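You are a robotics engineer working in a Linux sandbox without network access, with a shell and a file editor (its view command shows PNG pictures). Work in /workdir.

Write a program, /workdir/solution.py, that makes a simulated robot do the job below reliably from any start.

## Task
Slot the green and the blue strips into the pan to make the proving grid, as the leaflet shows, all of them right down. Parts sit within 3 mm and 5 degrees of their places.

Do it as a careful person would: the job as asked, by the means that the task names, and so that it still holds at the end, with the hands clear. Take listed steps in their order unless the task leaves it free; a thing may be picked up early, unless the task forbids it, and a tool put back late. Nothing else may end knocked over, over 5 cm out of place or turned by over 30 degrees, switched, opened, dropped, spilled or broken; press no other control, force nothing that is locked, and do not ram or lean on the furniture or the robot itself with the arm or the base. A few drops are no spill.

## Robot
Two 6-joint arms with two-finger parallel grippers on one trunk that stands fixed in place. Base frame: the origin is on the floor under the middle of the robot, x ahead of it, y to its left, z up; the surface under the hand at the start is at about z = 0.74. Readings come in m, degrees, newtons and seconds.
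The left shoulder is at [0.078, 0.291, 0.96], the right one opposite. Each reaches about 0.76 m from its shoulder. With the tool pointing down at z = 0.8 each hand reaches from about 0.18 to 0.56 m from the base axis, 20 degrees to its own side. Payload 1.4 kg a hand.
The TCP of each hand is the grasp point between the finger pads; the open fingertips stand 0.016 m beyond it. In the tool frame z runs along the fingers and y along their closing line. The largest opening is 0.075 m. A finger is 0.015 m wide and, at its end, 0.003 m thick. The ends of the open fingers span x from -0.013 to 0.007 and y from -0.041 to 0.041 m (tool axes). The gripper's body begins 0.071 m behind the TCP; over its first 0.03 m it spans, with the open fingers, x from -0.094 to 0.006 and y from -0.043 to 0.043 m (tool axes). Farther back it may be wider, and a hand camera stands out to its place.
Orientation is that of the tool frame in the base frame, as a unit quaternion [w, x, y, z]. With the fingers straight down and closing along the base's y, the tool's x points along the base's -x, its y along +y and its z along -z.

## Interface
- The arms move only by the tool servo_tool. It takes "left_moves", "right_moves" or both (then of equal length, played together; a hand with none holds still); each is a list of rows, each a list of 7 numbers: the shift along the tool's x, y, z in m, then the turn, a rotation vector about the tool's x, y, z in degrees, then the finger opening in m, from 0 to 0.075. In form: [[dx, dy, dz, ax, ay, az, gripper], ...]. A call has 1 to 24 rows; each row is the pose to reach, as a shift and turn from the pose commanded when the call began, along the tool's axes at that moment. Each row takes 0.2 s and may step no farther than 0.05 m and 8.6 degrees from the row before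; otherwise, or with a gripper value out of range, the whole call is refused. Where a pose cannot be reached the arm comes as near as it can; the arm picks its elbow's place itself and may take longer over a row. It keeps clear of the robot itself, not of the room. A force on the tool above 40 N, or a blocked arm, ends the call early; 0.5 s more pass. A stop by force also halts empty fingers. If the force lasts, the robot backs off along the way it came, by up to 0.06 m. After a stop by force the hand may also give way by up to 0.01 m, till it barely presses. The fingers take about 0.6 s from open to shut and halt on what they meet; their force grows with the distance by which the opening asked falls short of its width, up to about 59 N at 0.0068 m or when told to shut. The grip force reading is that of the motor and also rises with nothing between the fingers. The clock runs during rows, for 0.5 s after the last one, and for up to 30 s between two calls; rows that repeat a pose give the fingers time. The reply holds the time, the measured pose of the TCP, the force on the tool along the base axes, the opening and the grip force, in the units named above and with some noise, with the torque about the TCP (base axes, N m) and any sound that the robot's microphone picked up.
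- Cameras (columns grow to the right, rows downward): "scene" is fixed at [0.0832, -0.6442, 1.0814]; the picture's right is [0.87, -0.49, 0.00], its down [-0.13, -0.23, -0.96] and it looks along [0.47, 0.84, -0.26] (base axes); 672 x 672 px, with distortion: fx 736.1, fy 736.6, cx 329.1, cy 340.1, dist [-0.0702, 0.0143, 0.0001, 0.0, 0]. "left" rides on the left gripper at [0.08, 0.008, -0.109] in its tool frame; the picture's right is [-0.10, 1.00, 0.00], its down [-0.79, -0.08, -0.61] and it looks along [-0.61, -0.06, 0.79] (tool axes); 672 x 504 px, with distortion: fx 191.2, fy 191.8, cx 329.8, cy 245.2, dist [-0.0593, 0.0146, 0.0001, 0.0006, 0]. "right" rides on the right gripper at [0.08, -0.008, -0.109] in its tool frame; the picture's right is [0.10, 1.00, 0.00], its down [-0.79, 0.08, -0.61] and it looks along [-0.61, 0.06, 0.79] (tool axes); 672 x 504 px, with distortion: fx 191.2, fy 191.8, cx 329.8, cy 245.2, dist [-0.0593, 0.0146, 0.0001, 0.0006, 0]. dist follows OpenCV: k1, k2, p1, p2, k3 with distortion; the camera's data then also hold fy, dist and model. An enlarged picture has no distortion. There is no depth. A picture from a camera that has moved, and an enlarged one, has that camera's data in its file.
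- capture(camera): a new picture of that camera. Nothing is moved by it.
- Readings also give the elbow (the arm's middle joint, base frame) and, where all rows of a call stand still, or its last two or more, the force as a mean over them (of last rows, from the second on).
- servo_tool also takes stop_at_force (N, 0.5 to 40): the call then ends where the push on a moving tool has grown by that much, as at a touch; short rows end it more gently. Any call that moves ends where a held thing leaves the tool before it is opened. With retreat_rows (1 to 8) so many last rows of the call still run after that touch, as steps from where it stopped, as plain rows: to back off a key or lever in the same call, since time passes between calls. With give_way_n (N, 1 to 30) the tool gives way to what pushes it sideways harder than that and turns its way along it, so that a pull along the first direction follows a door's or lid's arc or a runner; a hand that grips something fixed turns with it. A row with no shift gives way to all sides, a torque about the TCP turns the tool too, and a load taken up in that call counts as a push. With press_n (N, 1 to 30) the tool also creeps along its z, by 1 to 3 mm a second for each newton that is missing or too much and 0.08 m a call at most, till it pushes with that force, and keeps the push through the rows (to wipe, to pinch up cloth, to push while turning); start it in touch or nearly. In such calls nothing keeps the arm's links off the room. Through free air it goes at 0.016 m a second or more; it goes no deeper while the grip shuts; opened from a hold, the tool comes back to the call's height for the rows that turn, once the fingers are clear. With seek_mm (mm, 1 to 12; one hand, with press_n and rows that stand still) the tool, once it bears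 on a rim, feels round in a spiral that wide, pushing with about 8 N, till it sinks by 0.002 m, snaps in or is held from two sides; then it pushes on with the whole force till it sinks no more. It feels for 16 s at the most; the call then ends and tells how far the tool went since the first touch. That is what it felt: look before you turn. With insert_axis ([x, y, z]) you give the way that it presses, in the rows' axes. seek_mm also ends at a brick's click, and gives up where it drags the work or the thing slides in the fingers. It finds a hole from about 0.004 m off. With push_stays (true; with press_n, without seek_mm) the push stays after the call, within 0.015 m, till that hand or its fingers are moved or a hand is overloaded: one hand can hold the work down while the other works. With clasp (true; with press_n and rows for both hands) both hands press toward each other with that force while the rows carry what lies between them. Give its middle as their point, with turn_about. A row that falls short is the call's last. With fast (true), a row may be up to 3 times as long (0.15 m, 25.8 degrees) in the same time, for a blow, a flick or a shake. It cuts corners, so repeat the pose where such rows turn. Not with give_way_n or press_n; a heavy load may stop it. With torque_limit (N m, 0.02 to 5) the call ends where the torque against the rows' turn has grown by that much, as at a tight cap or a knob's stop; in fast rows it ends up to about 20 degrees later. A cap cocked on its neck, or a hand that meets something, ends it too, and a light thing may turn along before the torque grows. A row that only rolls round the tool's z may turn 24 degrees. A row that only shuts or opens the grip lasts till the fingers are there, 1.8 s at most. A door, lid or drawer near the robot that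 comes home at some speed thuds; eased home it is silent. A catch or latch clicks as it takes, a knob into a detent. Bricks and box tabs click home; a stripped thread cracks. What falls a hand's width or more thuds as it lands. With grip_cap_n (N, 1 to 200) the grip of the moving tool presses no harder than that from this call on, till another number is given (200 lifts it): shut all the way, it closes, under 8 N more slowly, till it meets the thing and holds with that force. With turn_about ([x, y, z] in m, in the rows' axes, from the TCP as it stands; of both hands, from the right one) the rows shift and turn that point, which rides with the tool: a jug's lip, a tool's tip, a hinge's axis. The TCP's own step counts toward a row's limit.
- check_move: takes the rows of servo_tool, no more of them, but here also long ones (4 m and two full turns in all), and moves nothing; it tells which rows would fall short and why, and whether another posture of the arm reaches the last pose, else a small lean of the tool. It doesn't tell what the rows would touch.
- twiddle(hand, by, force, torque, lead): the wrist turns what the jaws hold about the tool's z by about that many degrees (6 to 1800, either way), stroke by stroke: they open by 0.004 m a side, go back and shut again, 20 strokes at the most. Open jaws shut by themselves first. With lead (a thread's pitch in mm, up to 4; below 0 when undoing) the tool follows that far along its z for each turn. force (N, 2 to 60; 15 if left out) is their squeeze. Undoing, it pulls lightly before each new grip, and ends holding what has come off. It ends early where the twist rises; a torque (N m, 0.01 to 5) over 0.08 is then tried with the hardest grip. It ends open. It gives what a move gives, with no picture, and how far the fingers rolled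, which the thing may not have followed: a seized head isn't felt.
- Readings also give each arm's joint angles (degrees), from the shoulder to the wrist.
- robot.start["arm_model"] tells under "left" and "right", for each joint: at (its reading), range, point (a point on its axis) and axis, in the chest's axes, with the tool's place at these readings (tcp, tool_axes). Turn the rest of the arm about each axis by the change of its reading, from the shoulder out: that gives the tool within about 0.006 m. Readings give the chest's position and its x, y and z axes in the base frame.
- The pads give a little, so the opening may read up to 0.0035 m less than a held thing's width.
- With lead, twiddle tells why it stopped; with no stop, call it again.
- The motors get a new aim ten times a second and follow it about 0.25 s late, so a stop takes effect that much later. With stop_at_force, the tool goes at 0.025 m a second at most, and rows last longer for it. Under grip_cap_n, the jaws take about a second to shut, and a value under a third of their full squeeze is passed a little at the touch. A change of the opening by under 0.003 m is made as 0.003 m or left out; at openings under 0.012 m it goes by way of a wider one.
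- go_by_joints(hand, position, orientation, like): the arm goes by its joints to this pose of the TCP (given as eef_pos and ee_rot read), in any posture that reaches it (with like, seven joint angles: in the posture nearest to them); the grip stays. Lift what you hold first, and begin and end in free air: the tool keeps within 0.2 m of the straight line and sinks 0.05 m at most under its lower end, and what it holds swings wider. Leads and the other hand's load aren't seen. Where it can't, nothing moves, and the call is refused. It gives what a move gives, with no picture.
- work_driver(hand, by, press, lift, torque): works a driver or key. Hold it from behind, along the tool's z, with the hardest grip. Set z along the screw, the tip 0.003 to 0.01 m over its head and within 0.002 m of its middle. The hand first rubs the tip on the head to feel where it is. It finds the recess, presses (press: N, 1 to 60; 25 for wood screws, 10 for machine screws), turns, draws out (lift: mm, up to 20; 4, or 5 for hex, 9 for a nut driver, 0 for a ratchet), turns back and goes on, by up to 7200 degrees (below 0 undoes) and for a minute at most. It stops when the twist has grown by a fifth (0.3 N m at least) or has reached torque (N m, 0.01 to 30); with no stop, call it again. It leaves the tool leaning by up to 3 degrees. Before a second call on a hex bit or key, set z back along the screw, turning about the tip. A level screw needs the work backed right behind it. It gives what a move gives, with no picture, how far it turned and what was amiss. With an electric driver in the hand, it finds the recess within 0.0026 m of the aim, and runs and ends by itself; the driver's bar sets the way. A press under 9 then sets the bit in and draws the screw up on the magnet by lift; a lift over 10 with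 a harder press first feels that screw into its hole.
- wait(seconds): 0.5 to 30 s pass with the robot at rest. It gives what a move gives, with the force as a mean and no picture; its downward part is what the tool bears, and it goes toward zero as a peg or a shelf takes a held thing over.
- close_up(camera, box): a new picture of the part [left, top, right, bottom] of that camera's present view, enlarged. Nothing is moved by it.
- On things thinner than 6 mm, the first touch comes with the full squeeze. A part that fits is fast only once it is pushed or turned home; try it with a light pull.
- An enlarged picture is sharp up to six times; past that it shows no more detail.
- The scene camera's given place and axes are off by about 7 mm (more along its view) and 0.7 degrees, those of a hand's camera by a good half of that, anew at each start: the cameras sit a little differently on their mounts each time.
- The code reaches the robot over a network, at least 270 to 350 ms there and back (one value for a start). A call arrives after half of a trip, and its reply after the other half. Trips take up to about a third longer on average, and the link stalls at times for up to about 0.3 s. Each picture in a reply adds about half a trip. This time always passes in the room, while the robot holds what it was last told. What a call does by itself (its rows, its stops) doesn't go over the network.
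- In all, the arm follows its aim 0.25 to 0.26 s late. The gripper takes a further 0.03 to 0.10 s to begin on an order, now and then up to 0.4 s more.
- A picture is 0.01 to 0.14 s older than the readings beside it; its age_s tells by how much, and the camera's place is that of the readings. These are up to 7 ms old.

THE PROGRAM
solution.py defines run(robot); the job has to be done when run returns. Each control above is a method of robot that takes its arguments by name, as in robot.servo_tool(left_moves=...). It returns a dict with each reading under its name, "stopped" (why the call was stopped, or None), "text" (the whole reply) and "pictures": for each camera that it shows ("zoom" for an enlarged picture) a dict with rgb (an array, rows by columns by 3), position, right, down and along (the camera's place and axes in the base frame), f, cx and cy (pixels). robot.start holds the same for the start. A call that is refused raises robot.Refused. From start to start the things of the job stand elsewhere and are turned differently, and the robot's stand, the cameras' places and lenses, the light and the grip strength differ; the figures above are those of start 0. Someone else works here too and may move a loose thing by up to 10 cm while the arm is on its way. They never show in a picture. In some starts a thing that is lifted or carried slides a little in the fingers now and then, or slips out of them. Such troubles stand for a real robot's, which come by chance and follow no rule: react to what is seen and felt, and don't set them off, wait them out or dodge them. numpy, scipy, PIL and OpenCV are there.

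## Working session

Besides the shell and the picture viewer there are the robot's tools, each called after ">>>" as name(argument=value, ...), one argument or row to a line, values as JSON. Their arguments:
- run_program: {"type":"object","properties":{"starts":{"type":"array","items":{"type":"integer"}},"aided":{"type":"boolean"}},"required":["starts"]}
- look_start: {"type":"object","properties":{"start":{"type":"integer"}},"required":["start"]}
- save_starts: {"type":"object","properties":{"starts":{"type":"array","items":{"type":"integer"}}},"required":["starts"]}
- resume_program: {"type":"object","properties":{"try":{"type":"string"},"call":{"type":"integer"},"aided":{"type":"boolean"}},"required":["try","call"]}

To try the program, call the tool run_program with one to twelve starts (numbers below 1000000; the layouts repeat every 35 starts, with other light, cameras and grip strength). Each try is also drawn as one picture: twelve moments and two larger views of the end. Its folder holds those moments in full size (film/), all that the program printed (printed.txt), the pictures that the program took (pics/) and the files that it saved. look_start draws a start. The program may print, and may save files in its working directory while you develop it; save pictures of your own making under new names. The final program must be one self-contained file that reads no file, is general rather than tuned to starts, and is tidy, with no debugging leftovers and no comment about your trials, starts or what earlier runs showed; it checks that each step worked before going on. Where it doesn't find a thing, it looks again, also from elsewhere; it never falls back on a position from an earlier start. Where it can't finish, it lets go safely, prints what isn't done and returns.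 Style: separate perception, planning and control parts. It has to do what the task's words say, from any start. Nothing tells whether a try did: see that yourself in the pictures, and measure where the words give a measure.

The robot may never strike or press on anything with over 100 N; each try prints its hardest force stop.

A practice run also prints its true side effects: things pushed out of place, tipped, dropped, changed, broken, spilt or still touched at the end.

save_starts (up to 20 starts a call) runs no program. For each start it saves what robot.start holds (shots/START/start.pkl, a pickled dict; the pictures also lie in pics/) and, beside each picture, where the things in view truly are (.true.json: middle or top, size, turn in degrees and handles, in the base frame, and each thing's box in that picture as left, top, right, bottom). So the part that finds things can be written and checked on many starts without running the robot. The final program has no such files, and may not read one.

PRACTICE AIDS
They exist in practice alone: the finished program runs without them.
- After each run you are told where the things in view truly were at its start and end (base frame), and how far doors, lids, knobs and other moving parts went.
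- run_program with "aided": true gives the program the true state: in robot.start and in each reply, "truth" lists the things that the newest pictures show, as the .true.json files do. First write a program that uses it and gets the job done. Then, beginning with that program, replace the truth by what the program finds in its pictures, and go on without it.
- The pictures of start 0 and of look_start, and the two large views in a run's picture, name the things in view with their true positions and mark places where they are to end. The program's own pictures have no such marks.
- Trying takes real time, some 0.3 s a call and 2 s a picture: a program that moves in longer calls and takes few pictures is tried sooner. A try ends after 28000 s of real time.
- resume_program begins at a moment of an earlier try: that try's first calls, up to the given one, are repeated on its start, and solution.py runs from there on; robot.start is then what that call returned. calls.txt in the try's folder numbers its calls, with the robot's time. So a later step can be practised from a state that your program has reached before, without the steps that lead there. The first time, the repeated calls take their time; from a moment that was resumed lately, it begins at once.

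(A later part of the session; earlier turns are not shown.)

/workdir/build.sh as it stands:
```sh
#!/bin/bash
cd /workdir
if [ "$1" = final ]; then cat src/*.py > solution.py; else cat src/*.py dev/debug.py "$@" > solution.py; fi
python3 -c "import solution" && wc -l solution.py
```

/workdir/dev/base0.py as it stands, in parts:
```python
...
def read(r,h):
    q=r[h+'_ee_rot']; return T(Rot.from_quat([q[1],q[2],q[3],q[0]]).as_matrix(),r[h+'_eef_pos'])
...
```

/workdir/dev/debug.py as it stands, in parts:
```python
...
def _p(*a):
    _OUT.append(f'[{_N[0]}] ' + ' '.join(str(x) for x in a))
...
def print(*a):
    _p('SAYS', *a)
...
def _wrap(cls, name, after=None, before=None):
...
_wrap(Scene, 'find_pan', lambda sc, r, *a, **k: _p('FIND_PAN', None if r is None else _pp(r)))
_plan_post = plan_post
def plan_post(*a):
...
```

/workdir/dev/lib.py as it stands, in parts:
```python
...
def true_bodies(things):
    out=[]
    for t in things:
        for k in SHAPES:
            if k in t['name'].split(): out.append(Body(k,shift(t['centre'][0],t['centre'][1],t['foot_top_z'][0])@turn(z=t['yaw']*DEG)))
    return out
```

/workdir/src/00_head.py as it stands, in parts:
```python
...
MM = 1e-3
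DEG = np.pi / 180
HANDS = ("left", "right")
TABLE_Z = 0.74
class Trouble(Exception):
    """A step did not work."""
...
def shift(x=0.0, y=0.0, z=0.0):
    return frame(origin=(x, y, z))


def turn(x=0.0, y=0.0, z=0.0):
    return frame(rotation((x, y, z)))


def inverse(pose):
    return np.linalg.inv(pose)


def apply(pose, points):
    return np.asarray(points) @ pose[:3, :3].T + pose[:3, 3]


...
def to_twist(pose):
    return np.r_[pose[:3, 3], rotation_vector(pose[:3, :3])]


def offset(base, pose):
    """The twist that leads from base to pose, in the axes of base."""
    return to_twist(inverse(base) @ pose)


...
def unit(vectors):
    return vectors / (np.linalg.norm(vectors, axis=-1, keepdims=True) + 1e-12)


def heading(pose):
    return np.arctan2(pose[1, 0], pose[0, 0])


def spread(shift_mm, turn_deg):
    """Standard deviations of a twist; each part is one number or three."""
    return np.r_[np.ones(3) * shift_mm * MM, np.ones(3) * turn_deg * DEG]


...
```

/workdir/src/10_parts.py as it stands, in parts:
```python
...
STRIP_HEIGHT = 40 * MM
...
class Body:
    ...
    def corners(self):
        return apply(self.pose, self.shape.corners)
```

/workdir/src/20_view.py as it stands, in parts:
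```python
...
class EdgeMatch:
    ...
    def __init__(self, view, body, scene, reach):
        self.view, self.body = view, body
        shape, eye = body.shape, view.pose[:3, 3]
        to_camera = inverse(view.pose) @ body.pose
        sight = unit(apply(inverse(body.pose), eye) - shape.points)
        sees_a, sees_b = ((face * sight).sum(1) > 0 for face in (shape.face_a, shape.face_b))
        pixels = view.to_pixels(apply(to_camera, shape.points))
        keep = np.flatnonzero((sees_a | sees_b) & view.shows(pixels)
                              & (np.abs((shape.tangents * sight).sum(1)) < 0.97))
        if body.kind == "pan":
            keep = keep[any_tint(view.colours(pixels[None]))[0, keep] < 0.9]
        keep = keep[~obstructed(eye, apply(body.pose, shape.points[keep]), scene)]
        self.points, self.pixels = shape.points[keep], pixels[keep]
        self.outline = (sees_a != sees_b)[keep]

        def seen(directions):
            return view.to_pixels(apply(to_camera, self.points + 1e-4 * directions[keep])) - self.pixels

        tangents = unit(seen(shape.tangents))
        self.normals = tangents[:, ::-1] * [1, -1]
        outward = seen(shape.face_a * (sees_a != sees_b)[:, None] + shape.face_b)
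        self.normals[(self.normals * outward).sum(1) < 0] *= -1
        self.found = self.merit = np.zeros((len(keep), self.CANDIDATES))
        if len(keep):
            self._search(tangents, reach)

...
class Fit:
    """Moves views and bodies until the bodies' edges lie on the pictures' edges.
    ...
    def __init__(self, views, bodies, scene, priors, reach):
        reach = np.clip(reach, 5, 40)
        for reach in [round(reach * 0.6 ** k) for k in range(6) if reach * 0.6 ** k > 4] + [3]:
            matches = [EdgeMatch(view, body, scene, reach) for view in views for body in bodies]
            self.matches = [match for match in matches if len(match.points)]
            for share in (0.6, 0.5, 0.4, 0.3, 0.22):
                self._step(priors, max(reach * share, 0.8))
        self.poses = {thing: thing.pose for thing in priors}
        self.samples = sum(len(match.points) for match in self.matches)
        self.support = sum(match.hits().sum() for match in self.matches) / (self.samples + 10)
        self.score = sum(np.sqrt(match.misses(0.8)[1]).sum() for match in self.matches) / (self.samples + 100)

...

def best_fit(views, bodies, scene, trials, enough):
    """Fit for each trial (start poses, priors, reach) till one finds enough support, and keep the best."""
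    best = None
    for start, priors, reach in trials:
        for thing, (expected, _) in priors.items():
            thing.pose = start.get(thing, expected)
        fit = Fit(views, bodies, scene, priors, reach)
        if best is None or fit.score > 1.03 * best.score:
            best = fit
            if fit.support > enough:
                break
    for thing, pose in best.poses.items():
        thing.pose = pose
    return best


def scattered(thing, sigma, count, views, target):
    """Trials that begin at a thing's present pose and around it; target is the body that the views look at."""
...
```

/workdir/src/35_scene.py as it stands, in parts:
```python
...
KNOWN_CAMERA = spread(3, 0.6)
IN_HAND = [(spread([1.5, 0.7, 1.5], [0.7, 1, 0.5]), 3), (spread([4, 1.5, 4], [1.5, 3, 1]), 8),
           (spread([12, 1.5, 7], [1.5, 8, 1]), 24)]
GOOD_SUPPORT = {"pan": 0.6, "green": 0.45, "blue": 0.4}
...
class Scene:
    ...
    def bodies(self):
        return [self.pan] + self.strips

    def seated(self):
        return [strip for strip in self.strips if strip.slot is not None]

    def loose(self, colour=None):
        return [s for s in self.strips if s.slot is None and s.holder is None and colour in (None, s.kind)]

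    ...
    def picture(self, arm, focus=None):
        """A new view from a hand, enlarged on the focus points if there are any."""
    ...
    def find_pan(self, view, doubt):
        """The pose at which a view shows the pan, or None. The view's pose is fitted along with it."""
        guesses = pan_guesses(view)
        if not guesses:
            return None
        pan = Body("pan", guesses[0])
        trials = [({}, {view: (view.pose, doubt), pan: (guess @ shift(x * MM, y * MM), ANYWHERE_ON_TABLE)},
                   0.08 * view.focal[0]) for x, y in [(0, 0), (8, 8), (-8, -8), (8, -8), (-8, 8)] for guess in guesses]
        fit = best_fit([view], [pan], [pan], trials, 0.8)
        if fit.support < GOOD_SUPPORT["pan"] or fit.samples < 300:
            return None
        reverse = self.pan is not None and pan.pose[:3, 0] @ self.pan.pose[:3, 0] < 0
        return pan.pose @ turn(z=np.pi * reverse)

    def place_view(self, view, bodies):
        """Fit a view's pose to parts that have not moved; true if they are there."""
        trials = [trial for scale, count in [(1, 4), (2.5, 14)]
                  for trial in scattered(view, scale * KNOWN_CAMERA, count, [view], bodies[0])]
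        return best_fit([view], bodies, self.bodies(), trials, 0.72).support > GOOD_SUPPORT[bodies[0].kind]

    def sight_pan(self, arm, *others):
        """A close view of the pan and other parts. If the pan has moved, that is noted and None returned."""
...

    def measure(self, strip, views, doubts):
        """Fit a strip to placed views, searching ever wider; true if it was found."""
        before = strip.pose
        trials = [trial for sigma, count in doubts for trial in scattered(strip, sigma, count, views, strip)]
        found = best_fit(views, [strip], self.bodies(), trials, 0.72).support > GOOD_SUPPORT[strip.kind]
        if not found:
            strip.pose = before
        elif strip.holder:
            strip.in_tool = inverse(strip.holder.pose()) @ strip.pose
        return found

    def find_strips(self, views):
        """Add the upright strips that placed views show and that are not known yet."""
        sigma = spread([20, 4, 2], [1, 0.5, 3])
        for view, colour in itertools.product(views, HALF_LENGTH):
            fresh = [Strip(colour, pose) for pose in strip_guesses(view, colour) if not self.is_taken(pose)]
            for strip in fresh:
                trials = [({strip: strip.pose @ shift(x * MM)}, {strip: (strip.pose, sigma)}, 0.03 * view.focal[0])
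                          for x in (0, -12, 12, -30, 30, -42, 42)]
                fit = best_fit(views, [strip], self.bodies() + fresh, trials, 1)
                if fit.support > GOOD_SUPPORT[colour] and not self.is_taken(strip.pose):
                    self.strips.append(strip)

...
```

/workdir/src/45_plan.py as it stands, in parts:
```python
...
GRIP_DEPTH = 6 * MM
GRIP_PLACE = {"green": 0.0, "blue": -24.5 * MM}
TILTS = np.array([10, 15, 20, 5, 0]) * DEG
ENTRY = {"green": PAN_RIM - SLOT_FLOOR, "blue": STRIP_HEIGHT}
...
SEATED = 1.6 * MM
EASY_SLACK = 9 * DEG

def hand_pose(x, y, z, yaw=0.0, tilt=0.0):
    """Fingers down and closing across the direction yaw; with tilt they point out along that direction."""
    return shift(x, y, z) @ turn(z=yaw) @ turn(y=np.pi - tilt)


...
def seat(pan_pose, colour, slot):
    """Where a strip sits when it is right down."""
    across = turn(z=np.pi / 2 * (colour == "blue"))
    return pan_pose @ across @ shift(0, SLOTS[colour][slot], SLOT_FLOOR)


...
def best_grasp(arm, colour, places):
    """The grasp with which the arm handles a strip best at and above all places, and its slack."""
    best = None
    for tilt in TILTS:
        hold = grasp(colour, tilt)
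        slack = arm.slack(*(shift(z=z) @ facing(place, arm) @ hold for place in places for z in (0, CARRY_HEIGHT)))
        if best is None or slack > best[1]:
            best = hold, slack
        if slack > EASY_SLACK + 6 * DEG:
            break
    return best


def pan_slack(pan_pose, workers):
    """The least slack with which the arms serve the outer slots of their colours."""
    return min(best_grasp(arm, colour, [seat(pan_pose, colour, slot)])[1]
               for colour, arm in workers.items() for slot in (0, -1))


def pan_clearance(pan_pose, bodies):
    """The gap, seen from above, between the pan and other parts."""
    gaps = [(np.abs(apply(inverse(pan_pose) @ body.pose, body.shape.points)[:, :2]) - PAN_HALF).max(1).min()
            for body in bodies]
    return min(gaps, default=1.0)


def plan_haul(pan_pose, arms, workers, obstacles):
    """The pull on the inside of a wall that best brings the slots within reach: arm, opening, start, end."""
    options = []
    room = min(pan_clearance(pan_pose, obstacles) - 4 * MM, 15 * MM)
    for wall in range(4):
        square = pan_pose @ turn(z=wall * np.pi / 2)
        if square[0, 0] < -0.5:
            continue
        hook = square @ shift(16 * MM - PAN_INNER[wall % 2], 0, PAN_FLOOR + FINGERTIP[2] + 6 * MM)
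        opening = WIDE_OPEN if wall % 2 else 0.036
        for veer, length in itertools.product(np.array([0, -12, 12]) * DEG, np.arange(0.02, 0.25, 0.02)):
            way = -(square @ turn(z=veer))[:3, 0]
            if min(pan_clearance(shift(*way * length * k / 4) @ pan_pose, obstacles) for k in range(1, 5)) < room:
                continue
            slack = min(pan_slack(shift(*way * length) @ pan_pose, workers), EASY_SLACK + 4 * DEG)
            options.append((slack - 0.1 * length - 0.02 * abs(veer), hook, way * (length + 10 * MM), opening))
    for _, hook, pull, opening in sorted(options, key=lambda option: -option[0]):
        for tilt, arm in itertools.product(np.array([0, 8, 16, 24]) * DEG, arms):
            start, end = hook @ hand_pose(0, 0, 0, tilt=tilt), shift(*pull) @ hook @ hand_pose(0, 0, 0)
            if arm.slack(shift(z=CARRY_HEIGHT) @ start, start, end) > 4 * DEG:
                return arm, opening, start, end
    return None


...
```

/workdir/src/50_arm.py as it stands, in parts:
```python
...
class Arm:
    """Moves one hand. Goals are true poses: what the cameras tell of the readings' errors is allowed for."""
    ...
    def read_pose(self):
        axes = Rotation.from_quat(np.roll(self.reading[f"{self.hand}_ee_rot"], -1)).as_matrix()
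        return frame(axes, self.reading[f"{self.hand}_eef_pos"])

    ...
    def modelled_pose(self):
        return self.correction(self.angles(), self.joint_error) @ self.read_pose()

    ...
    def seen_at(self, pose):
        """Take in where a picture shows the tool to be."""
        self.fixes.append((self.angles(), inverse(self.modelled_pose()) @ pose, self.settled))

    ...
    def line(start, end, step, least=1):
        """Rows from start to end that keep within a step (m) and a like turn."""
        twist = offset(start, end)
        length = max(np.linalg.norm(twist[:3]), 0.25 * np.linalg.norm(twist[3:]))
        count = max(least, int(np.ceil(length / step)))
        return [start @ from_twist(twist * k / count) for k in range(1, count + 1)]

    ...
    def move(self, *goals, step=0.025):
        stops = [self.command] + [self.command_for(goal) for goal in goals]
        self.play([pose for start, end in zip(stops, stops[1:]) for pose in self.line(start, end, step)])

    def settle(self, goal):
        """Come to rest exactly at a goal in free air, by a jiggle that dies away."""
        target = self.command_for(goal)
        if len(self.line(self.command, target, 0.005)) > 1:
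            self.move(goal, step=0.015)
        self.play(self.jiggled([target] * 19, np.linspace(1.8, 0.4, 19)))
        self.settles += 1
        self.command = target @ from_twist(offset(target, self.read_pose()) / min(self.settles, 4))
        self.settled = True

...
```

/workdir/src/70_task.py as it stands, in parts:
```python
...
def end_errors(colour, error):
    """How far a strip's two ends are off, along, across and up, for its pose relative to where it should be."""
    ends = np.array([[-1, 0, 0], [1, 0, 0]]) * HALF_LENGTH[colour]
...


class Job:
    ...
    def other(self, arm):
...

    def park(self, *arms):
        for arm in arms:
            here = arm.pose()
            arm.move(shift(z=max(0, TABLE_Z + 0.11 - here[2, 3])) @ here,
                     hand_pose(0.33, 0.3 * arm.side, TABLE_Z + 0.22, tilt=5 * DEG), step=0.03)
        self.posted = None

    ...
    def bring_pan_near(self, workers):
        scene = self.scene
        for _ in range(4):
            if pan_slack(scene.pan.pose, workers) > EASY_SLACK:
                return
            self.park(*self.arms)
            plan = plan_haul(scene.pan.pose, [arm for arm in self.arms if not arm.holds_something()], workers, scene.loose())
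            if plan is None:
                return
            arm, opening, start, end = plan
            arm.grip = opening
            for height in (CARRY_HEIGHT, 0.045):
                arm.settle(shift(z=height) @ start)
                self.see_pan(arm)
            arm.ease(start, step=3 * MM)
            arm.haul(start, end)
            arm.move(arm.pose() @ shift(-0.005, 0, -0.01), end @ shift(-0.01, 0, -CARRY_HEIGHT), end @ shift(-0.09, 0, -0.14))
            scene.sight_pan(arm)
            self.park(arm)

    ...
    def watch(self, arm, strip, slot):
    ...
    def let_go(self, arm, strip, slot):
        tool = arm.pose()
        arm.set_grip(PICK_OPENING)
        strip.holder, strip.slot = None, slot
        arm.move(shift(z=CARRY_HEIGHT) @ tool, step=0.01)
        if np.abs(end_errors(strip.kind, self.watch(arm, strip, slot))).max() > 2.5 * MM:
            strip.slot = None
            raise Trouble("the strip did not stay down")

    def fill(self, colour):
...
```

View /workdir/view/m.png

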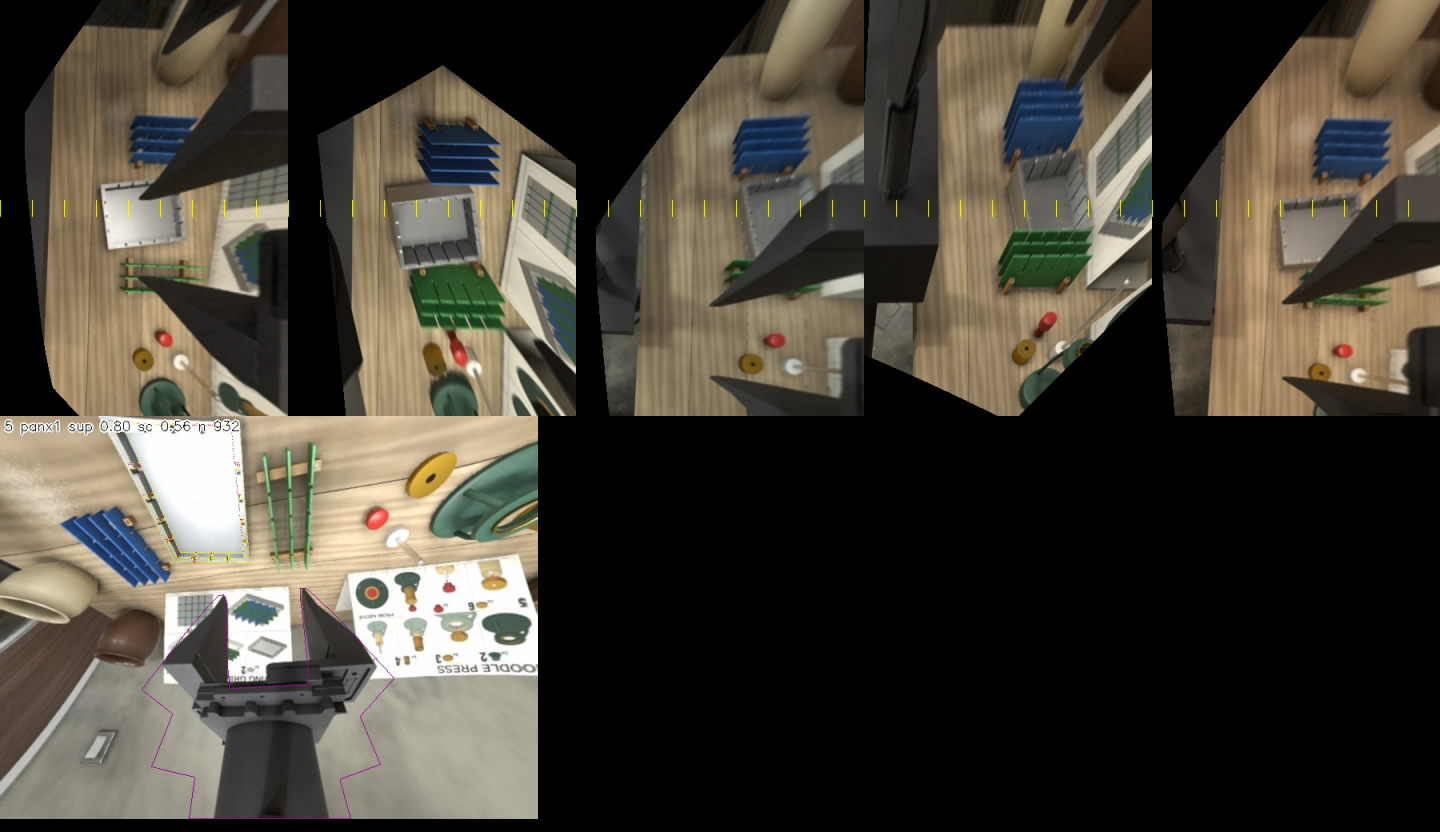

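```bash
cd /workdir && python3 - <<'E'
s=open('src/20_view.py').read()
s=s.replace('''        sees_a, sees_b = ((face * sight).sum(1) > 0 for face in (shape.face_a, shape.face_b))
''','''        squareness = np.array([(face * sight).sum(1) for face in (shape.face_a, shape.face_b)])
        sees_a, sees_b = squareness > 0
''').replace("np.flatnonzero((sees_a | sees_b) &","np.flatnonzero((squareness.max(0) > 0.1) &")
s=s.replace('''        self.poses = {thing: thing.pose for thing in priors}
''','''        if any(np.abs(offset(expected, thing.pose) / sigma).max() > 5 for thing, (expected, sigma) in priors.items()):
            self.matches = []
        self.poses = {thing: thing.pose for thing in priors}
''')
a=s.index('def best_fit('); b=s.index('    for thing, pose in best.poses')
s=s[:a]+'''def best_fit(views, bodies, scene, trials, enough=0.86):
    """The best fit out of trials (start poses, priors, reach). The more have been made, the less support is enough."""
    best = None
    for count, (start, priors, reach) in enumerate(trials):
        for thing, (expected, _) in priors.items():
            thing.pose = start.get(thing, expected)
        fit = Fit(views, bodies, scene, priors, reach)
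        if best is None or fit.score > 1.03 * best.score:
            best = fit
        if best.support > enough - min(0.02 * count, 0.16):
            break
'''+s[b:]
open('src/20_view.py','w').write(s)

s=open('src/35_scene.py').read()
s=s.replace("trials, 0.8)","trials, 1)").replace("trials, 0.72).support > GOOD_SUPPORT[strip.kind]","trials, 0.82).support > GOOD_SUPPORT[strip.kind]")
a=s.index('    def place_view('); b=s.index('    def measure(')
s=s[:a]+'''    def sight_pan(self, arm, *others, tolerance=0.018):
        """A placed view of the pan and other parts. If the pan has moved, that is noted and None returned."""
        view = self.picture(arm, np.vstack([body.corners() for body in (self.pan, *others)]))
        trials = [trial for scale, count in [(1, 4), (2.5, 14)]
                  for trial in scattered(view, scale * KNOWN_CAMERA, count, [view], self.pan)]
        if best_fit([view], [self.pan], self.bodies(), trials).support < GOOD_SUPPORT["pan"]:
            view = self.picture(arm)
            pose = self.find_pan(view, 2 * KNOWN_CAMERA)
            if pose is None:
                raise Trouble(f"the {arm.hand} hand does not see the pan")
            view.pose = self.pan.pose @ inverse(pose) @ view.pose
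        apparent = arm.modelled_pose() @ arm.mount @ inverse(view.pose) @ self.pan.pose
        apparent = shift(*apparent[:2, 3], TABLE_Z) @ turn(z=heading(apparent))
        if np.abs(apply(apparent, self.pan.shape.corners) - self.pan.corners()).max() < tolerance:
            arm.seen_at(view.pose @ inverse(arm.mount))
            return view
        for strip in self.seated():
            strip.pose = seat(apparent, strip.kind, strip.slot)
        self.pan.pose = apparent
        for hand in self.arms:
            hand.fixes.clear()
        return None

    def sight_strip(self, arm, strip):
        """Find out how a hand stands to a loose strip below it; true if the strip is there."""
        group = [other for other in self.loose() if np.linalg.norm(other.pose[:3, 3] - strip.pose[:3, 3]) < 0.08]
        view = self.picture(arm, np.vstack([body.corners() for body in group]))
        view.pose = arm.modelled_pose() @ arm.mount
        play = {other: (other.pose, spread([1.5, 1.5, 1], [1, 0.3, 0.5])) for other in group}
        trials = [(start, priors | play, reach)
                  for start, priors, reach in scattered(view, KNOWN_CAMERA, 16, [view], strip)]
        best_fit([view], group, self.bodies(), trials)
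        if not self.measure(strip, [view], IN_HAND[:1]):
            return False
        arm.seen_at(view.pose @ inverse(arm.mount))
        return True

'''+s[b:]
open('src/35_scene.py','w').write(s)

s=open('src/45_plan.py').read()
s=s.replace("-24.5 * MM","-23.5 * MM").replace("[10, 15, 20, 5, 0]","[10, 15, 20, 25, 30]")
s=s.replace("EASY_SLACK = 9 * DEG","LEAST_SLACK = 8 * DEG\nEASY_SLACK = 15 * DEG\nNEAREST_PAN = 0.34")
s=s.replace("EASY_SLACK + 6 * DEG","EASY_SLACK").replace("EASY_SLACK + 4 * DEG","EASY_SLACK")
s=s.replace('''            if min(pan_clearance(shift(*way * length * k / 4) @ pan_pose, obstacles) for k in range(1, 5)) < room:
                continue
            slack = min(pan_slack(shift(*way * length) @ pan_pose, workers), EASY_SLACK)
            options.append((slack - 0.1 * length''','''            track = [shift(*way * length * k / 4) @ pan_pose for k in range(1, 5)]
            if (track[-1][0, 3] < min(NEAREST_PAN, pan_pose[0, 3] - 0.01)
                    or min(pan_clearance(pose, obstacles) for pose in track) < room):
                continue
            slack = np.clip(pan_slack(track[-1], workers), 0, EASY_SLACK)
            astray = np.hypot(track[-1][0, 3] - NEAREST_PAN, track[-1][1, 3])
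            options.append((slack - 0.2 * astray - 0.15 * length''')
s=s.replace("np.arange(0.02, 0.25, 0.02)","np.arange(0.02, 0.29, 0.02)")
open('src/45_plan.py','w').write(s)

s=open('src/50_arm.py').read()
s=s.replace('''    def settle(''','''    def rise(self, height):
        self.play(self.line(self.command, shift(z=height) @ self.read_pose(), 0.012))

    def settle(''')
open('src/50_arm.py','w').write(s)

s=open('src/70_task.py').read()
s=s.replace('''            here = arm.pose()
            arm.move(shift(z=max(0, TABLE_Z + 0.11 - here[2, 3])) @ here,
                     hand_pose(''','''            if arm.pose()[2, 3] < TABLE_Z + 0.1:
                arm.rise(TABLE_Z + 0.12 - arm.pose()[2, 3])
            arm.move(hand_pose(''')
s=s.replace("workers) > EASY_SLACK","workers) > LEAST_SLACK").replace("            scene.sight_pan(arm)\n","            scene.sight_pan(arm, tolerance=0)\n")
s=s.replace('''        if np.abs(end_errors(strip.kind, self.watch(arm, strip, slot))).max() > 2.5 * MM:
            strip.slot = None
            raise Trouble("the strip did not stay down")
''','''        top = shift(z=STRIP_HEIGHT)
        if np.abs(end_errors(strip.kind, inverse(top) @ self.watch(arm, strip, slot) @ top)).max() > 2.8 * MM:
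            strip.slot = None
            raise Trouble("the strip did not stay down")
        strip.pose = seat(self.scene.pan.pose, strip.kind, slot)
''')
open('src/70_task.py','w').write(s)
s=open('dev/debug.py').read()
s=s.replace("trials, enough):","trials, *enough):").replace("trials, enough)\n","trials, *enough)\n")
s=s.replace("_plan_post = plan_post","_wrap(Arm, 'seen_at', lambda arm, r, p: _p('   fit residue', arm.hand, to_twist(arm.fixes[-1][1]) / _U))\n_plan_post = plan_post")
open('dev/debug.py','w').write(s)
E
cat > dev/t2.py <<'E'
from lib import *
class R: pass
def world(s):
    r=R(); r.start=pickle.load(open(f'shots/{s}/start.pkl','rb')); th={}
    for c in ['scene','left','right']:
        for x in json.load(open(f'shots/{s}/pics/000_{c}.true.json'))['things']: th[tuple(x['centre'])]=x
    B=true_bodies(th.values()); pan=[b for b in B if b.kind=='pan'][0]
    return r,pan,[b for b in B if b is not pan]
def one(s):
    r,pan,B=world(s); arms=[Arm(r,h) for h in HANDS]; W={'green':arms[0],'blue':arms[1]}; t=time.time()
    out=f'{s} n{len(B)} rack {B[0].pose[0,3]:.2f} {max(b.pose[1,3] for b in B if b.kind=="blue"):.2f} yaw {heading(pan.pose)/DEG%180:.0f}'
    for k in range(4):
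        sl=pan_slack(pan.pose,W); out+=f' ({pan.pose[0,3]*1000:.0f},{pan.pose[1,3]*1000:.0f}) {max(sl/DEG,-9):.0f}'
        if sl>LEAST_SLACK: break
        h=plan_haul(pan.pose,arms,W,B)
        if h is None: out+=' NONE'; break
        d=(h[3]-h[2])[:3,3]; pan.pose=shift(*(d-unit(d)*0.01))@pan.pose; out+=' '+h[0].hand[0]
    return out+f' {time.time()-t:.0f}s'
if __name__=='__main__':
    from multiprocessing import Pool
    print('\n'.join(Pool(2).map(one,range(35))))
E
OMP_NUM_THREADS=1 python3 dev/t2.py
```

```text
0 n7 rack 0.49 -0.11 yaw 171 (436,55) 14 0s
1 n7 rack 0.49 -0.11 yaw 78 (513,43) -9 l (373,43) 15 1s
2 n7 rack 0.49 -0.11 yaw 167 (374,50) 17 0s
3 n7 rack 0.54 -0.11 yaw 80 (577,57) -9 l (357,49) 17 1s
4 n7 rack 0.49 -0.11 yaw 1 (495,65) -9 l (395,63) 17 2s
5 n7 rack 0.49 -0.11 yaw 169 (437,65) 14 0s
6 n7 rack 0.49 -0.11 yaw 99 (496,51) 5 l (358,29) 17 1s
7 n7 rack 0.49 -0.11 yaw 165 (489,66) -9 l (431,82) 15 1s
8 n7 rack 0.49 -0.11 yaw 91 (458,71) -3 l (378,70) 16 1s
9 n7 rack 0.49 -0.11 yaw 81 (451,41) 3 l (371,37) 16 1s
10 n7 rack 0.49 -0.11 yaw 85 (468,55) -9 l (389,45) 17 1s
11 n7 rack 0.49 -0.11 yaw 92 (480,64) -9 l (400,61) 16 1s
12 n7 rack 0.54 -0.06 yaw 15 (431,116) -9 l (342,71) 16 1s
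13 n7 rack 0.49 -0.11 yaw 105 (463,46) 15 0s
14 n7 rack 0.49 -0.11 yaw 95 (475,43) 9 0s
15 n7 rack 0.54 -0.11 yaw 85 (543,48) -9 l (364,64) 15 1s
16 n7 rack 0.54 -0.06 yaw 172 (470,123) -9 l (370,116) 16 1s
17 n7 rack 0.49 -0.11 yaw 178 (394,52) 17 0s
18 n7 rack 0.54 -0.06 yaw 2 (553,92) -9 l (398,53) 17 3s
19 n7 rack 0.49 -0.11 yaw 87 (512,42) -9 l (392,48) 17 1s
20 n7 rack 0.49 -0.11 yaw 75 (466,47) -9 l (346,53) 14 1s
21 n7 rack 0.49 -0.11 yaw 90 (534,69) -9 l (358,32) 17 2s
22 n7 rack 0.54 -0.11 yaw 6 (550,12) -9 l (351,-9) 20 2s
23 n7 rack 0.49 -0.11 yaw 175 (439,51) 11 0s
24 n7 rack 0.49 -0.11 yaw 93 (503,35) 2 l (363,28) 18 1s
25 n7 rack 0.49 -0.11 yaw 92 (519,33) -9 l (379,28) 15 2s
26 n7 rack 0.49 -0.11 yaw 94 (450,68) 6 l (390,64) 17 1s
27 n7 rack 0.49 -0.11 yaw 79 (472,50) -9 l (352,48) 15 1s
28 n7 rack 0.49 -0.11 yaw 173 (415,55) 18 0s
29 n7 rack 0.49 -0.11 yaw 105 (394,58) 16 0s
30 n7 rack 0.49 -0.11 yaw 173 (408,55) 15 0s
31 n7 rack 0.49 -0.11 yaw 2 (384,76) 17 0s
32 n7 rack 0.49 -0.11 yaw 81 (511,50) -9 l (371,43) 17 1s
33 n7 rack 0.49 -0.11 yaw 176 (479,44) -9 l (399,50) 17 1s
34 n7 rack 0.54 -0.06 yaw 179 (454,111) -9 l (375,96) 17 1s
```

```bash
cd /workdir && ./build.sh
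```

```text
1356 solution.py
```

>>> run_program(
  starts=[0,3,4,7,8,9,10,12,14,16],
  aided=true,
)

```text
start 0: the program ran to its end; ended at 635 s after 296 calls; force stops 0; side effects: none; picture: runs/016_start0/film.png
truly, at the start (base frame, m): slotted pan middle [0.436, 0.055, 0.754], turned -9.0 degrees; long green strip middle [0.49, 0.21, 0.764], turned 0.0 degrees; long green strip middle [0.49, 0.246, 0.764], turned 0.0 degrees; long green strip middle [0.49, 0.282, 0.764], turned 0.0 degrees; short blue strip middle [0.49, -0.11, 0.764], turned 0.0 degrees; short blue strip middle [0.49, -0.146, 0.764], turned 0.0 degrees; short blue strip middle [0.49, -0.182, 0.764], turned 0.0 degrees; short blue strip middle [0.49, -0.218, 0.764], turned 0.0 degrees; small crock middle [0.535, -0.42, 0.812], turned 180.0 degrees; red knob middle [0.51, 0.425, 0.755], turned -90.0 degrees
truly, at the end (base frame, m): slotted pan middle [0.436, 0.055, 0.754], turned -9.0 degrees; long green strip middle [0.442, 0.097, 0.767], turned -9.0 degrees; long green strip middle [0.436, 0.055, 0.767], turned -9.0 degrees; long green strip middle [0.429, 0.014, 0.767], turned -9.0 degrees; short blue strip middle [0.498, 0.046, 0.767], turned 81.0 degrees; short blue strip middle [0.456, 0.052, 0.767], turned 81.0 degrees; short blue strip middle [0.415, 0.058, 0.767], turned 81.0 degrees; short blue strip middle [0.373, 0.064, 0.767], turned 81.0 degrees; small crock middle [0.535, -0.42, 0.812], turned 180.0 degrees; red knob middle [0.51, 0.425, 0.755], turned -90.0 degrees; brass screw cap middle [0.455, 0.495, 0.747], turned -90.0 degrees; plunger middle [0.565, 0.495, 0.794], turned -90.0 degrees; press stand middle [0.515, 0.62, 0.781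], turned -90.0 degrees

start 3: the program ran to its end; ended at 937 s after 442 calls; force stops 0; side effects: none; picture: runs/016_start3/film.png
truly, at the start (base frame, m): slotted pan middle [0.577, 0.057, 0.754], turned -100.0 degrees; long green strip middle [0.54, 0.21, 0.764], turned 0.0 degrees; long green strip middle [0.54, 0.246, 0.764], turned 0.0 degrees; long green strip middle [0.54, 0.282, 0.764], turned 0.0 degrees; short blue strip middle [0.54, -0.11, 0.764], turned 0.0 degrees; short blue strip middle [0.54, -0.146, 0.764], turned 0.0 degrees; short blue strip middle [0.54, -0.182, 0.764], turned 0.0 degrees; short blue strip middle [0.54, -0.218, 0.764], turned 0.0 degrees; brass screw cap middle [0.505, 0.495, 0.747], turned -90.0 degrees; small crock middle [0.585, -0.42, 0.812], turned 180.0 degrees; red knob middle [0.56, 0.425, 0.755], turned -90.0 degrees; press stand middle [0.565, 0.62, 0.781], turned -90.0 degrees; plunger middle [0.615, 0.495, 0.794], turned -90.0 degrees; brass noodle die middle [0.505, 0.745, 0.745], turned -90.0 degrees
truly, at the end (base frame, m): slotted pan middle [0.363, 0.071, 0.754], turned -100.0 degrees; long green strip middle [0.404, 0.064, 0.767], turned -100.0 degrees; long green strip middle [0.363, 0.071, 0.767], turned -100.0 degrees; long green strip middle [0.322, 0.078, 0.767], turned -100.0 degrees; short blue strip middle [0.352, 0.009, 0.767], turned -10.0 degrees; short blue strip middle [0.359, 0.05, 0.767], turned -10.0 degrees; short blue strip middle [0.366, 0.092, 0.767], turned -10.0 degrees; short blue strip middle [0.373, 0.133, 0.767], turned -10.0 degrees; small crock middle [0.585, -0.42, 0.812], turned 180.0 degrees; red knob middle [0.56, 0.425, 0.755], turned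 -90.0 degrees; brass screw cap middle [0.505, 0.495, 0.747], turned -90.0 degrees; plunger middle [0.615, 0.495, 0.794], turned -90.0 degrees; press stand middle [0.565, 0.62, 0.781], turned -90.0 degrees
[405] SAYS the strip does not go in

start 4: the program ran to its end; ended at 731 s after 348 calls; force stops 0; side effects: none; picture: runs/016_start4/film.png
truly, at the start (base frame, m): slotted pan middle [0.495, 0.065, 0.754], turned -179.0 degrees; long green strip middle [0.49, 0.21, 0.764], turned 0.0 degrees; long green strip middle [0.49, 0.246, 0.764], turned 0.0 degrees; long green strip middle [0.49, 0.282, 0.764], turned 0.0 degrees; short blue strip middle [0.49, -0.11, 0.764], turned 0.0 degrees; short blue strip middle [0.49, -0.146, 0.764], turned 0.0 degrees; short blue strip middle [0.49, -0.182, 0.764], turned 0.0 degrees; short blue strip middle [0.49, -0.218, 0.764], turned 0.0 degrees; small crock middle [0.535, -0.42, 0.812], turned -180.0 degrees; brass screw cap middle [0.455, 0.495, 0.747], turned -90.0 degrees; red knob middle [0.51, 0.425, 0.755], turned -90.0 degrees; press stand middle [0.515, 0.62, 0.781], turned -90.0 degrees; plunger middle [0.565, 0.495, 0.794], turned -90.0 degrees; brass noodle die middle [0.455, 0.745, 0.745], turned -90.0 degrees
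truly, at the end (base frame, m): slotted pan middle [0.395, 0.065, 0.754], turned -179.0 degrees; long green strip middle [0.394, 0.107, 0.767], turned 1.0 degrees; long green strip middle [0.395, 0.065, 0.767], turned 1.0 degrees; long green strip middle [0.395, 0.023, 0.767], turned 1.0 degrees; short blue strip middle [0.458, 0.066, 0.767], turned 91.0 degrees; short blue strip middle [0.416, 0.066, 0.767], turned 91.0 degrees; short blue strip middle [0.374, 0.065, 0.767], turned 91.0 degrees; short blue strip middle [0.332, 0.064, 0.767], turned 91.0 degrees; small crock middle [0.535, -0.42, 0.812], turned -180.0 degrees; red knob middle [0.51, 0.425, 0.755], turned -90.0 degrees; brass screw cap middle [0.455, 0.495, 0.747], turned -90.0 degrees; plunger middle [0.565, 0.495, 0.794], turned -90.0 degrees; press stand middle [0.515, 0.62, 0.781], turned -90.0 degrees

start 7: the program ran to its end; ended at 686 s after 321 calls; force stops 0; side effects: none; picture: runs/016_start7/film.png
truly, at the start (base frame, m): slotted pan middle [0.489, 0.066, 0.754], turned -15.0 degrees; long green strip middle [0.49, 0.21, 0.764], turned 0.0 degrees; long green strip middle [0.49, 0.246, 0.764], turned 0.0 degrees; long green strip middle [0.49, 0.282, 0.764], turned 0.0 degrees; short blue strip middle [0.49, -0.11, 0.764], turned 0.0 degrees; short blue strip middle [0.49, -0.146, 0.764], turned 0.0 degrees; short blue strip middle [0.49, -0.182, 0.764], turned 0.0 degrees; short blue strip middle [0.49, -0.218, 0.764], turned 0.0 degrees; brass screw cap middle [0.455, 0.495, 0.747], turned -90.0 degrees; small crock middle [0.535, -0.42, 0.812], turned 180.0 degrees; red knob middle [0.51, 0.425, 0.755], turned -90.0 degrees; press stand middle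 [0.515, 0.62, 0.781], turned -90.0 degrees; plunger middle [0.565, 0.495, 0.794], turned -90.0 degrees; brass noodle die middle [0.455, 0.745, 0.745], turned -90.0 degrees
truly, at the end (base frame, m): slotted pan middle [0.412, 0.088, 0.754], turned -14.0 degrees; long green strip middle [0.423, 0.128, 0.767], turned -14.0 degrees; long green strip middle [0.413, 0.087, 0.767], turned -14.0 degrees; long green strip middle [0.402, 0.047, 0.767], turned -14.0 degrees; short blue strip middle [0.473, 0.072, 0.767], turned 76.0 degrees; short blue strip middle [0.433, 0.082, 0.767], turned 76.0 degrees; short blue strip middle [0.392, 0.093, 0.767], turned 76.0 degrees; short blue strip middle [0.351, 0.103, 0.767], turned 75.0 degrees; small crock middle [0.535, -0.42, 0.812], turned 180.0 degrees; red knob middle [0.51, 0.425, 0.755], turned -90.0 degrees; brass screw cap middle [0.455, 0.495, 0.747], turned -90.0 degrees; plunger middle [0.565, 0.495, 0.794], turned -90.0 degrees; press stand middle [0.515, 0.62, 0.781], turned -90.0 degrees

start 8: the program ran to its end; ended at 738 s after 345 calls; force stops 0; side effects: none; picture: runs/016_start8/film.png
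truly, at the start (base frame, m): slotted pan middle [0.458, 0.071, 0.754], turned -89.0 degrees; long green strip middle [0.49, 0.21, 0.764], turned 0.0 degrees; long green strip middle [0.49, 0.246, 0.764], turned 0.0 degrees; long green strip middle [0.49, 0.282, 0.764], turned 0.0 degrees; short blue strip middle [0.49, -0.11, 0.764], turned 0.0 degrees; short blue strip middle [0.49, -0.146, 0.764], turned 0.0 degrees; short blue strip middle [0.49, -0.182, 0.764], turned 0.0 degrees; short blue strip middle [0.49, -0.218, 0.764], turned 0.0 degrees; small crock middle [0.535, -0.42, 0.812], turned 180.0 degrees; brass screw cap middle [0.455, 0.495, 0.747], turned -90.0 degrees; red knob middle [0.51, 0.425, 0.755], turned -90.0 degrees; press stand middle [0.515, 0.62, 0.781], turned -90.0 degrees; plunger middle [0.565, 0.495, 0.794], turned -90.0 degrees; brass noodle die middle [0.455, 0.745, 0.745], turned -90.0 degrees
truly, at the end (base frame, m): slotted pan middle [0.357, 0.069, 0.754], turned -89.0 degrees; long green strip middle [0.399, 0.07, 0.767], turned -88.0 degrees; long green strip middle [0.357, 0.069, 0.767], turned -88.0 degrees; long green strip middle [0.315, 0.068, 0.767], turned -89.0 degrees; short blue strip middle [0.358, 0.006, 0.767], turned 2.0 degrees; short blue strip middle [0.357, 0.048, 0.767], turned 2.0 degrees; short blue strip middle [0.356, 0.09, 0.767], turned 2.0 degrees; short blue strip middle [0.355, 0.132, 0.767], turned 2.0 degrees; small crock middle [0.535, -0.42, 0.812], turned 180.0 degrees; red knob middle [0.51, 0.425, 0.755], turned -90.0 degrees; brass screw cap middle [0.455, 0.495, 0.747], turned -90.0 degrees; plunger middle [0.565, 0.495, 0.794], turned -90.0 degrees; press stand middle [0.515, 0.62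, 0.781], turned -90.0 degrees

start 9: the program ran to its end; ended at 705 s after 322 calls; force stops 0; side effects: none; picture: runs/016_start9/film.png
truly, at the start (base frame, m): slotted pan middle [0.451, 0.041, 0.754], turned -99.0 degrees; long green strip middle [0.49, 0.21, 0.764], turned 0.0 degrees; long green strip middle [0.49, 0.246, 0.764], turned 0.0 degrees; long green strip middle [0.49, 0.282, 0.764], turned 0.0 degrees; short blue strip middle [0.49, -0.11, 0.764], turned 0.0 degrees; short blue strip middle [0.49, -0.146, 0.764], turned 0.0 degrees; short blue strip middle [0.49, -0.182, 0.764], turned 0.0 degrees; short blue strip middle [0.49, -0.218, 0.764], turned 0.0 degrees; brass screw cap middle [0.455, 0.495, 0.747], turned -90.0 degrees; small crock middle [0.535, -0.42, 0.812], turned 180.0 degrees; red knob middle [0.51, 0.425, 0.755], turned -90.0 degrees; press stand middle [0.515, 0.62, 0.781], turned -90.0 degrees; plunger middle [0.565, 0.495, 0.794], turned -90.0 degrees; brass noodle die middle [0.455, 0.745, 0.745], turned -90.0 degrees
truly, at the end (base frame, m): slotted pan middle [0.371, 0.047, 0.754], turned -99.0 degrees; long green strip middle [0.413, 0.041, 0.767], turned -99.0 degrees; long green strip middle [0.371, 0.047, 0.767], turned -99.0 degrees; long green strip middle [0.33, 0.053, 0.767], turned -99.0 degrees; short blue strip middle [0.362, -0.015, 0.767], turned -9.0 degrees; short blue strip middle [0.368, 0.027, 0.767], turned -9.0 degrees; short blue strip middle [0.374, 0.068, 0.767], turned -9.0 degrees; short blue strip middle [0.381, 0.109, 0.767], turned -9.0 degrees; small crock middle [0.535, -0.42, 0.812], turned 180.0 degrees; red knob middle [0.51, 0.425, 0.755], turned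 -90.0 degrees; brass screw cap middle [0.455, 0.495, 0.747], turned -90.0 degrees; plunger middle [0.565, 0.495, 0.794], turned -90.0 degrees; press stand middle [0.515, 0.62, 0.781], turned -90.0 degrees

start 10: the program ran to its end; ended at 655 s after 311 calls; force stops 0; side effects: none; picture: runs/016_start10/film.png
truly, at the start (base frame, m): slotted pan middle [0.468, 0.055, 0.754], turned -95.0 degrees; long green strip middle [0.49, 0.21, 0.764], turned 0.0 degrees; long green strip middle [0.49, 0.246, 0.764], turned 0.0 degrees; long green strip middle [0.49, 0.282, 0.764], turned 0.0 degrees; short blue strip middle [0.49, -0.11, 0.764], turned 0.0 degrees; short blue strip middle [0.49, -0.146, 0.764], turned 0.0 degrees; short blue strip middle [0.49, -0.182, 0.764], turned 0.0 degrees; short blue strip middle [0.49, -0.218, 0.764], turned 0.0 degrees; small crock middle [0.535, -0.42, 0.812], turned 180.0 degrees; red knob middle [0.51, 0.425, 0.755], turned -90.0 degrees; brass screw cap middle [0.455, 0.495, 0.747], turned -90.0 degrees; plunger middle [0.565, 0.495, 0.794], turned -90.0 degrees
truly, at the end (base frame, m): slotted pan middle [0.367, 0.054, 0.754], turned -95.0 degrees; long green strip middle [0.409, 0.051, 0.767], turned -95.0 degrees; long green strip middle [0.367, 0.054, 0.767], turned -95.0 degrees; long green strip middle [0.325, 0.057, 0.767], turned -95.0 degrees; short blue strip middle [0.362, -0.009, 0.767], turned -5.0 degrees; short blue strip middle [0.365, 0.033, 0.767], turned -5.0 degrees; short blue strip middle [0.369, 0.075, 0.767], turned -5.0 degrees; short blue strip middle [0.373, 0.117, 0.767], turned -4.0 degrees; small crock middle [0.535, -0.42, 0.812], turned 180.0 degrees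; red knob middle [0.51, 0.425, 0.755], turned -90.0 degrees; brass screw cap middle [0.455, 0.495, 0.747], turned -90.0 degrees; plunger middle [0.565, 0.495, 0.794], turned -90.0 degrees; press stand middle [0.515, 0.62, 0.781], turned -90.0 degrees

start 12: the program ran to its end; ended at 695 s after 328 calls; force stops 0; side effects: none; picture: runs/016_start12/film.png
truly, at the start (base frame, m): slotted pan middle [0.431, 0.116, 0.754], turned 15.0 degrees; long green strip middle [0.54, 0.26, 0.764], turned 0.0 degrees; long green strip middle [0.54, 0.296, 0.764], turned 0.0 degrees; long green strip middle [0.54, 0.332, 0.764], turned 0.0 degrees; short blue strip middle [0.54, -0.06, 0.764], turned 0.0 degrees; short blue strip middle [0.54, -0.096, 0.764], turned 0.0 degrees; short blue strip middle [0.54, -0.132, 0.764], turned 0.0 degrees; short blue strip middle [0.54, -0.168, 0.764], turned 0.0 degrees; brass screw cap middle [0.505, 0.545, 0.747], turned -90.0 degrees; red knob middle [0.56, 0.475, 0.755], turned -90.0 degrees; press stand middle [0.565, 0.67, 0.781], turned -90.0 degrees; plunger middle [0.615, 0.545, 0.794], turned -90.0 degrees
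truly, at the end (base frame, m): slotted pan middle [0.361, 0.046, 0.754], turned 15.0 degrees; long green strip middle [0.35, 0.086, 0.767], turned 15.0 degrees; long green strip middle [0.361, 0.046, 0.767], turned 15.0 degrees; long green strip middle [0.372, 0.005, 0.767], turned 15.0 degrees; short blue strip middle [0.422, 0.062, 0.767], turned 105.0 degrees; short blue strip middle [0.381, 0.051, 0.767], turned 105.0 degrees; short blue strip middle [0.34, 0.04, 0.767], turned 105.0 degrees; short blue strip middle [0.3, 0.03, 0.767], turned 105.0 degrees; small crock middle [0.585, -0.37, 0.812], turned 180.0 degrees; red knob middle [0.56, 0.475, 0.755], turned -90.0 degrees; brass screw cap middle [0.505, 0.545, 0.747], turned -90.0 degrees; plunger middle [0.615, 0.545, 0.794], turned -90.0 degrees
[38] SAYS the pan has been moved

start 14: the program ran to its end; ended at 658 s after 295 calls; force stops 0; side effects: none; picture: runs/016_start14/film.png
truly, at the start (base frame, m): slotted pan middle [0.475, 0.043, 0.754], turned -85.0 degrees; long green strip middle [0.49, 0.21, 0.764], turned 0.0 degrees; long green strip middle [0.49, 0.246, 0.764], turned 0.0 degrees; long green strip middle [0.49, 0.282, 0.764], turned 0.0 degrees; short blue strip middle [0.49, -0.11, 0.764], turned 0.0 degrees; short blue strip middle [0.49, -0.146, 0.764], turned 0.0 degrees; short blue strip middle [0.49, -0.182, 0.764], turned 0.0 degrees; short blue strip middle [0.49, -0.218, 0.764], turned 0.0 degrees; brass screw cap middle [0.455, 0.495, 0.747], turned -90.0 degrees; red knob middle [0.51, 0.425, 0.755], turned -90.0 degrees; small crock middle [0.535, -0.42, 0.812], turned 180.0 degrees; press stand middle [0.515, 0.62, 0.781], turned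 -90.0 degrees; plunger middle [0.565, 0.495, 0.794], turned -90.0 degrees; brass noodle die middle [0.455, 0.745, 0.745], turned -90.0 degrees
truly, at the end (base frame, m): slotted pan middle [0.475, 0.043, 0.754], turned -85.0 degrees; long green strip middle [0.517, 0.046, 0.767], turned -85.0 degrees; long green strip middle [0.475, 0.043, 0.767], turned -85.0 degrees; long green strip middle [0.433, 0.039, 0.767], turned -85.0 degrees; short blue strip middle [0.48, -0.02, 0.767], turned 5.0 degrees; short blue strip middle [0.477, 0.022, 0.767], turned 5.0 degrees; short blue strip middle [0.473, 0.064, 0.767], turned 5.0 degrees; short blue strip middle [0.469, 0.106, 0.767], turned 5.0 degrees; small crock middle [0.535, -0.42, 0.812], turned 180.0 degrees; red knob middle [0.51, 0.425, 0.755], turned -90.0 degrees; brass screw cap middle [0.455, 0.495, 0.747], turned -90.0 degrees; plunger middle [0.565, 0.495, 0.794], turned -90.0 degrees; press stand middle [0.515, 0.62, 0.781], turned -90.0 degrees

start 16: the program ran to its end; ended at 709 s after 340 calls; force stops 0; side effects: none; picture: runs/016_start16/film.png
truly, at the start (base frame, m): slotted pan middle [0.47, 0.123, 0.754], turned 172.0 degrees; long green strip middle [0.54, 0.26, 0.764], turned 0.0 degrees; long green strip middle [0.54, 0.296, 0.764], turned 0.0 degrees; long green strip middle [0.54, 0.332, 0.764], turned 0.0 degrees; short blue strip middle [0.54, -0.06, 0.764], turned 0.0 degrees; short blue strip middle [0.54, -0.096, 0.764], turned 0.0 degrees; short blue strip middle [0.54, -0.132, 0.764], turned 0.0 degrees; short blue strip middle [0.54, -0.168, 0.764], turned 0.0 degrees; small crock middle [0.585, -0.37, 0.812], turned 180.0 degrees; brass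 screw cap middle [0.505, 0.545, 0.747], turned -90.0 degrees; red knob middle [0.56, 0.475, 0.755], turned -90.0 degrees
truly, at the end (base frame, m): slotted pan middle [0.405, 0.098, 0.754], turned 170.0 degrees; long green strip middle [0.412, 0.139, 0.767], turned -10.0 degrees; long green strip middle [0.405, 0.097, 0.767], turned -10.0 degrees; long green strip middle [0.398, 0.056, 0.767], turned -10.0 degrees; short blue strip middle [0.467, 0.087, 0.767], turned 80.0 degrees; short blue strip middle [0.425, 0.094, 0.767], turned 80.0 degrees; short blue strip middle [0.384, 0.101, 0.767], turned 80.0 degrees; short blue strip middle [0.343, 0.108, 0.767], turned 80.0 degrees; small crock middle [0.585, -0.37, 0.812], turned 180.0 degrees; red knob middle [0.56, 0.475, 0.755], turned -90.0 degrees; brass screw cap middle [0.505, 0.545, 0.747], turned -90.0 degrees; plunger middle [0.615, 0.545, 0.794], turned -90.0 degrees
[41] SAYS the left hand does not see the pan; [50] SAYS the pan has been moved
```

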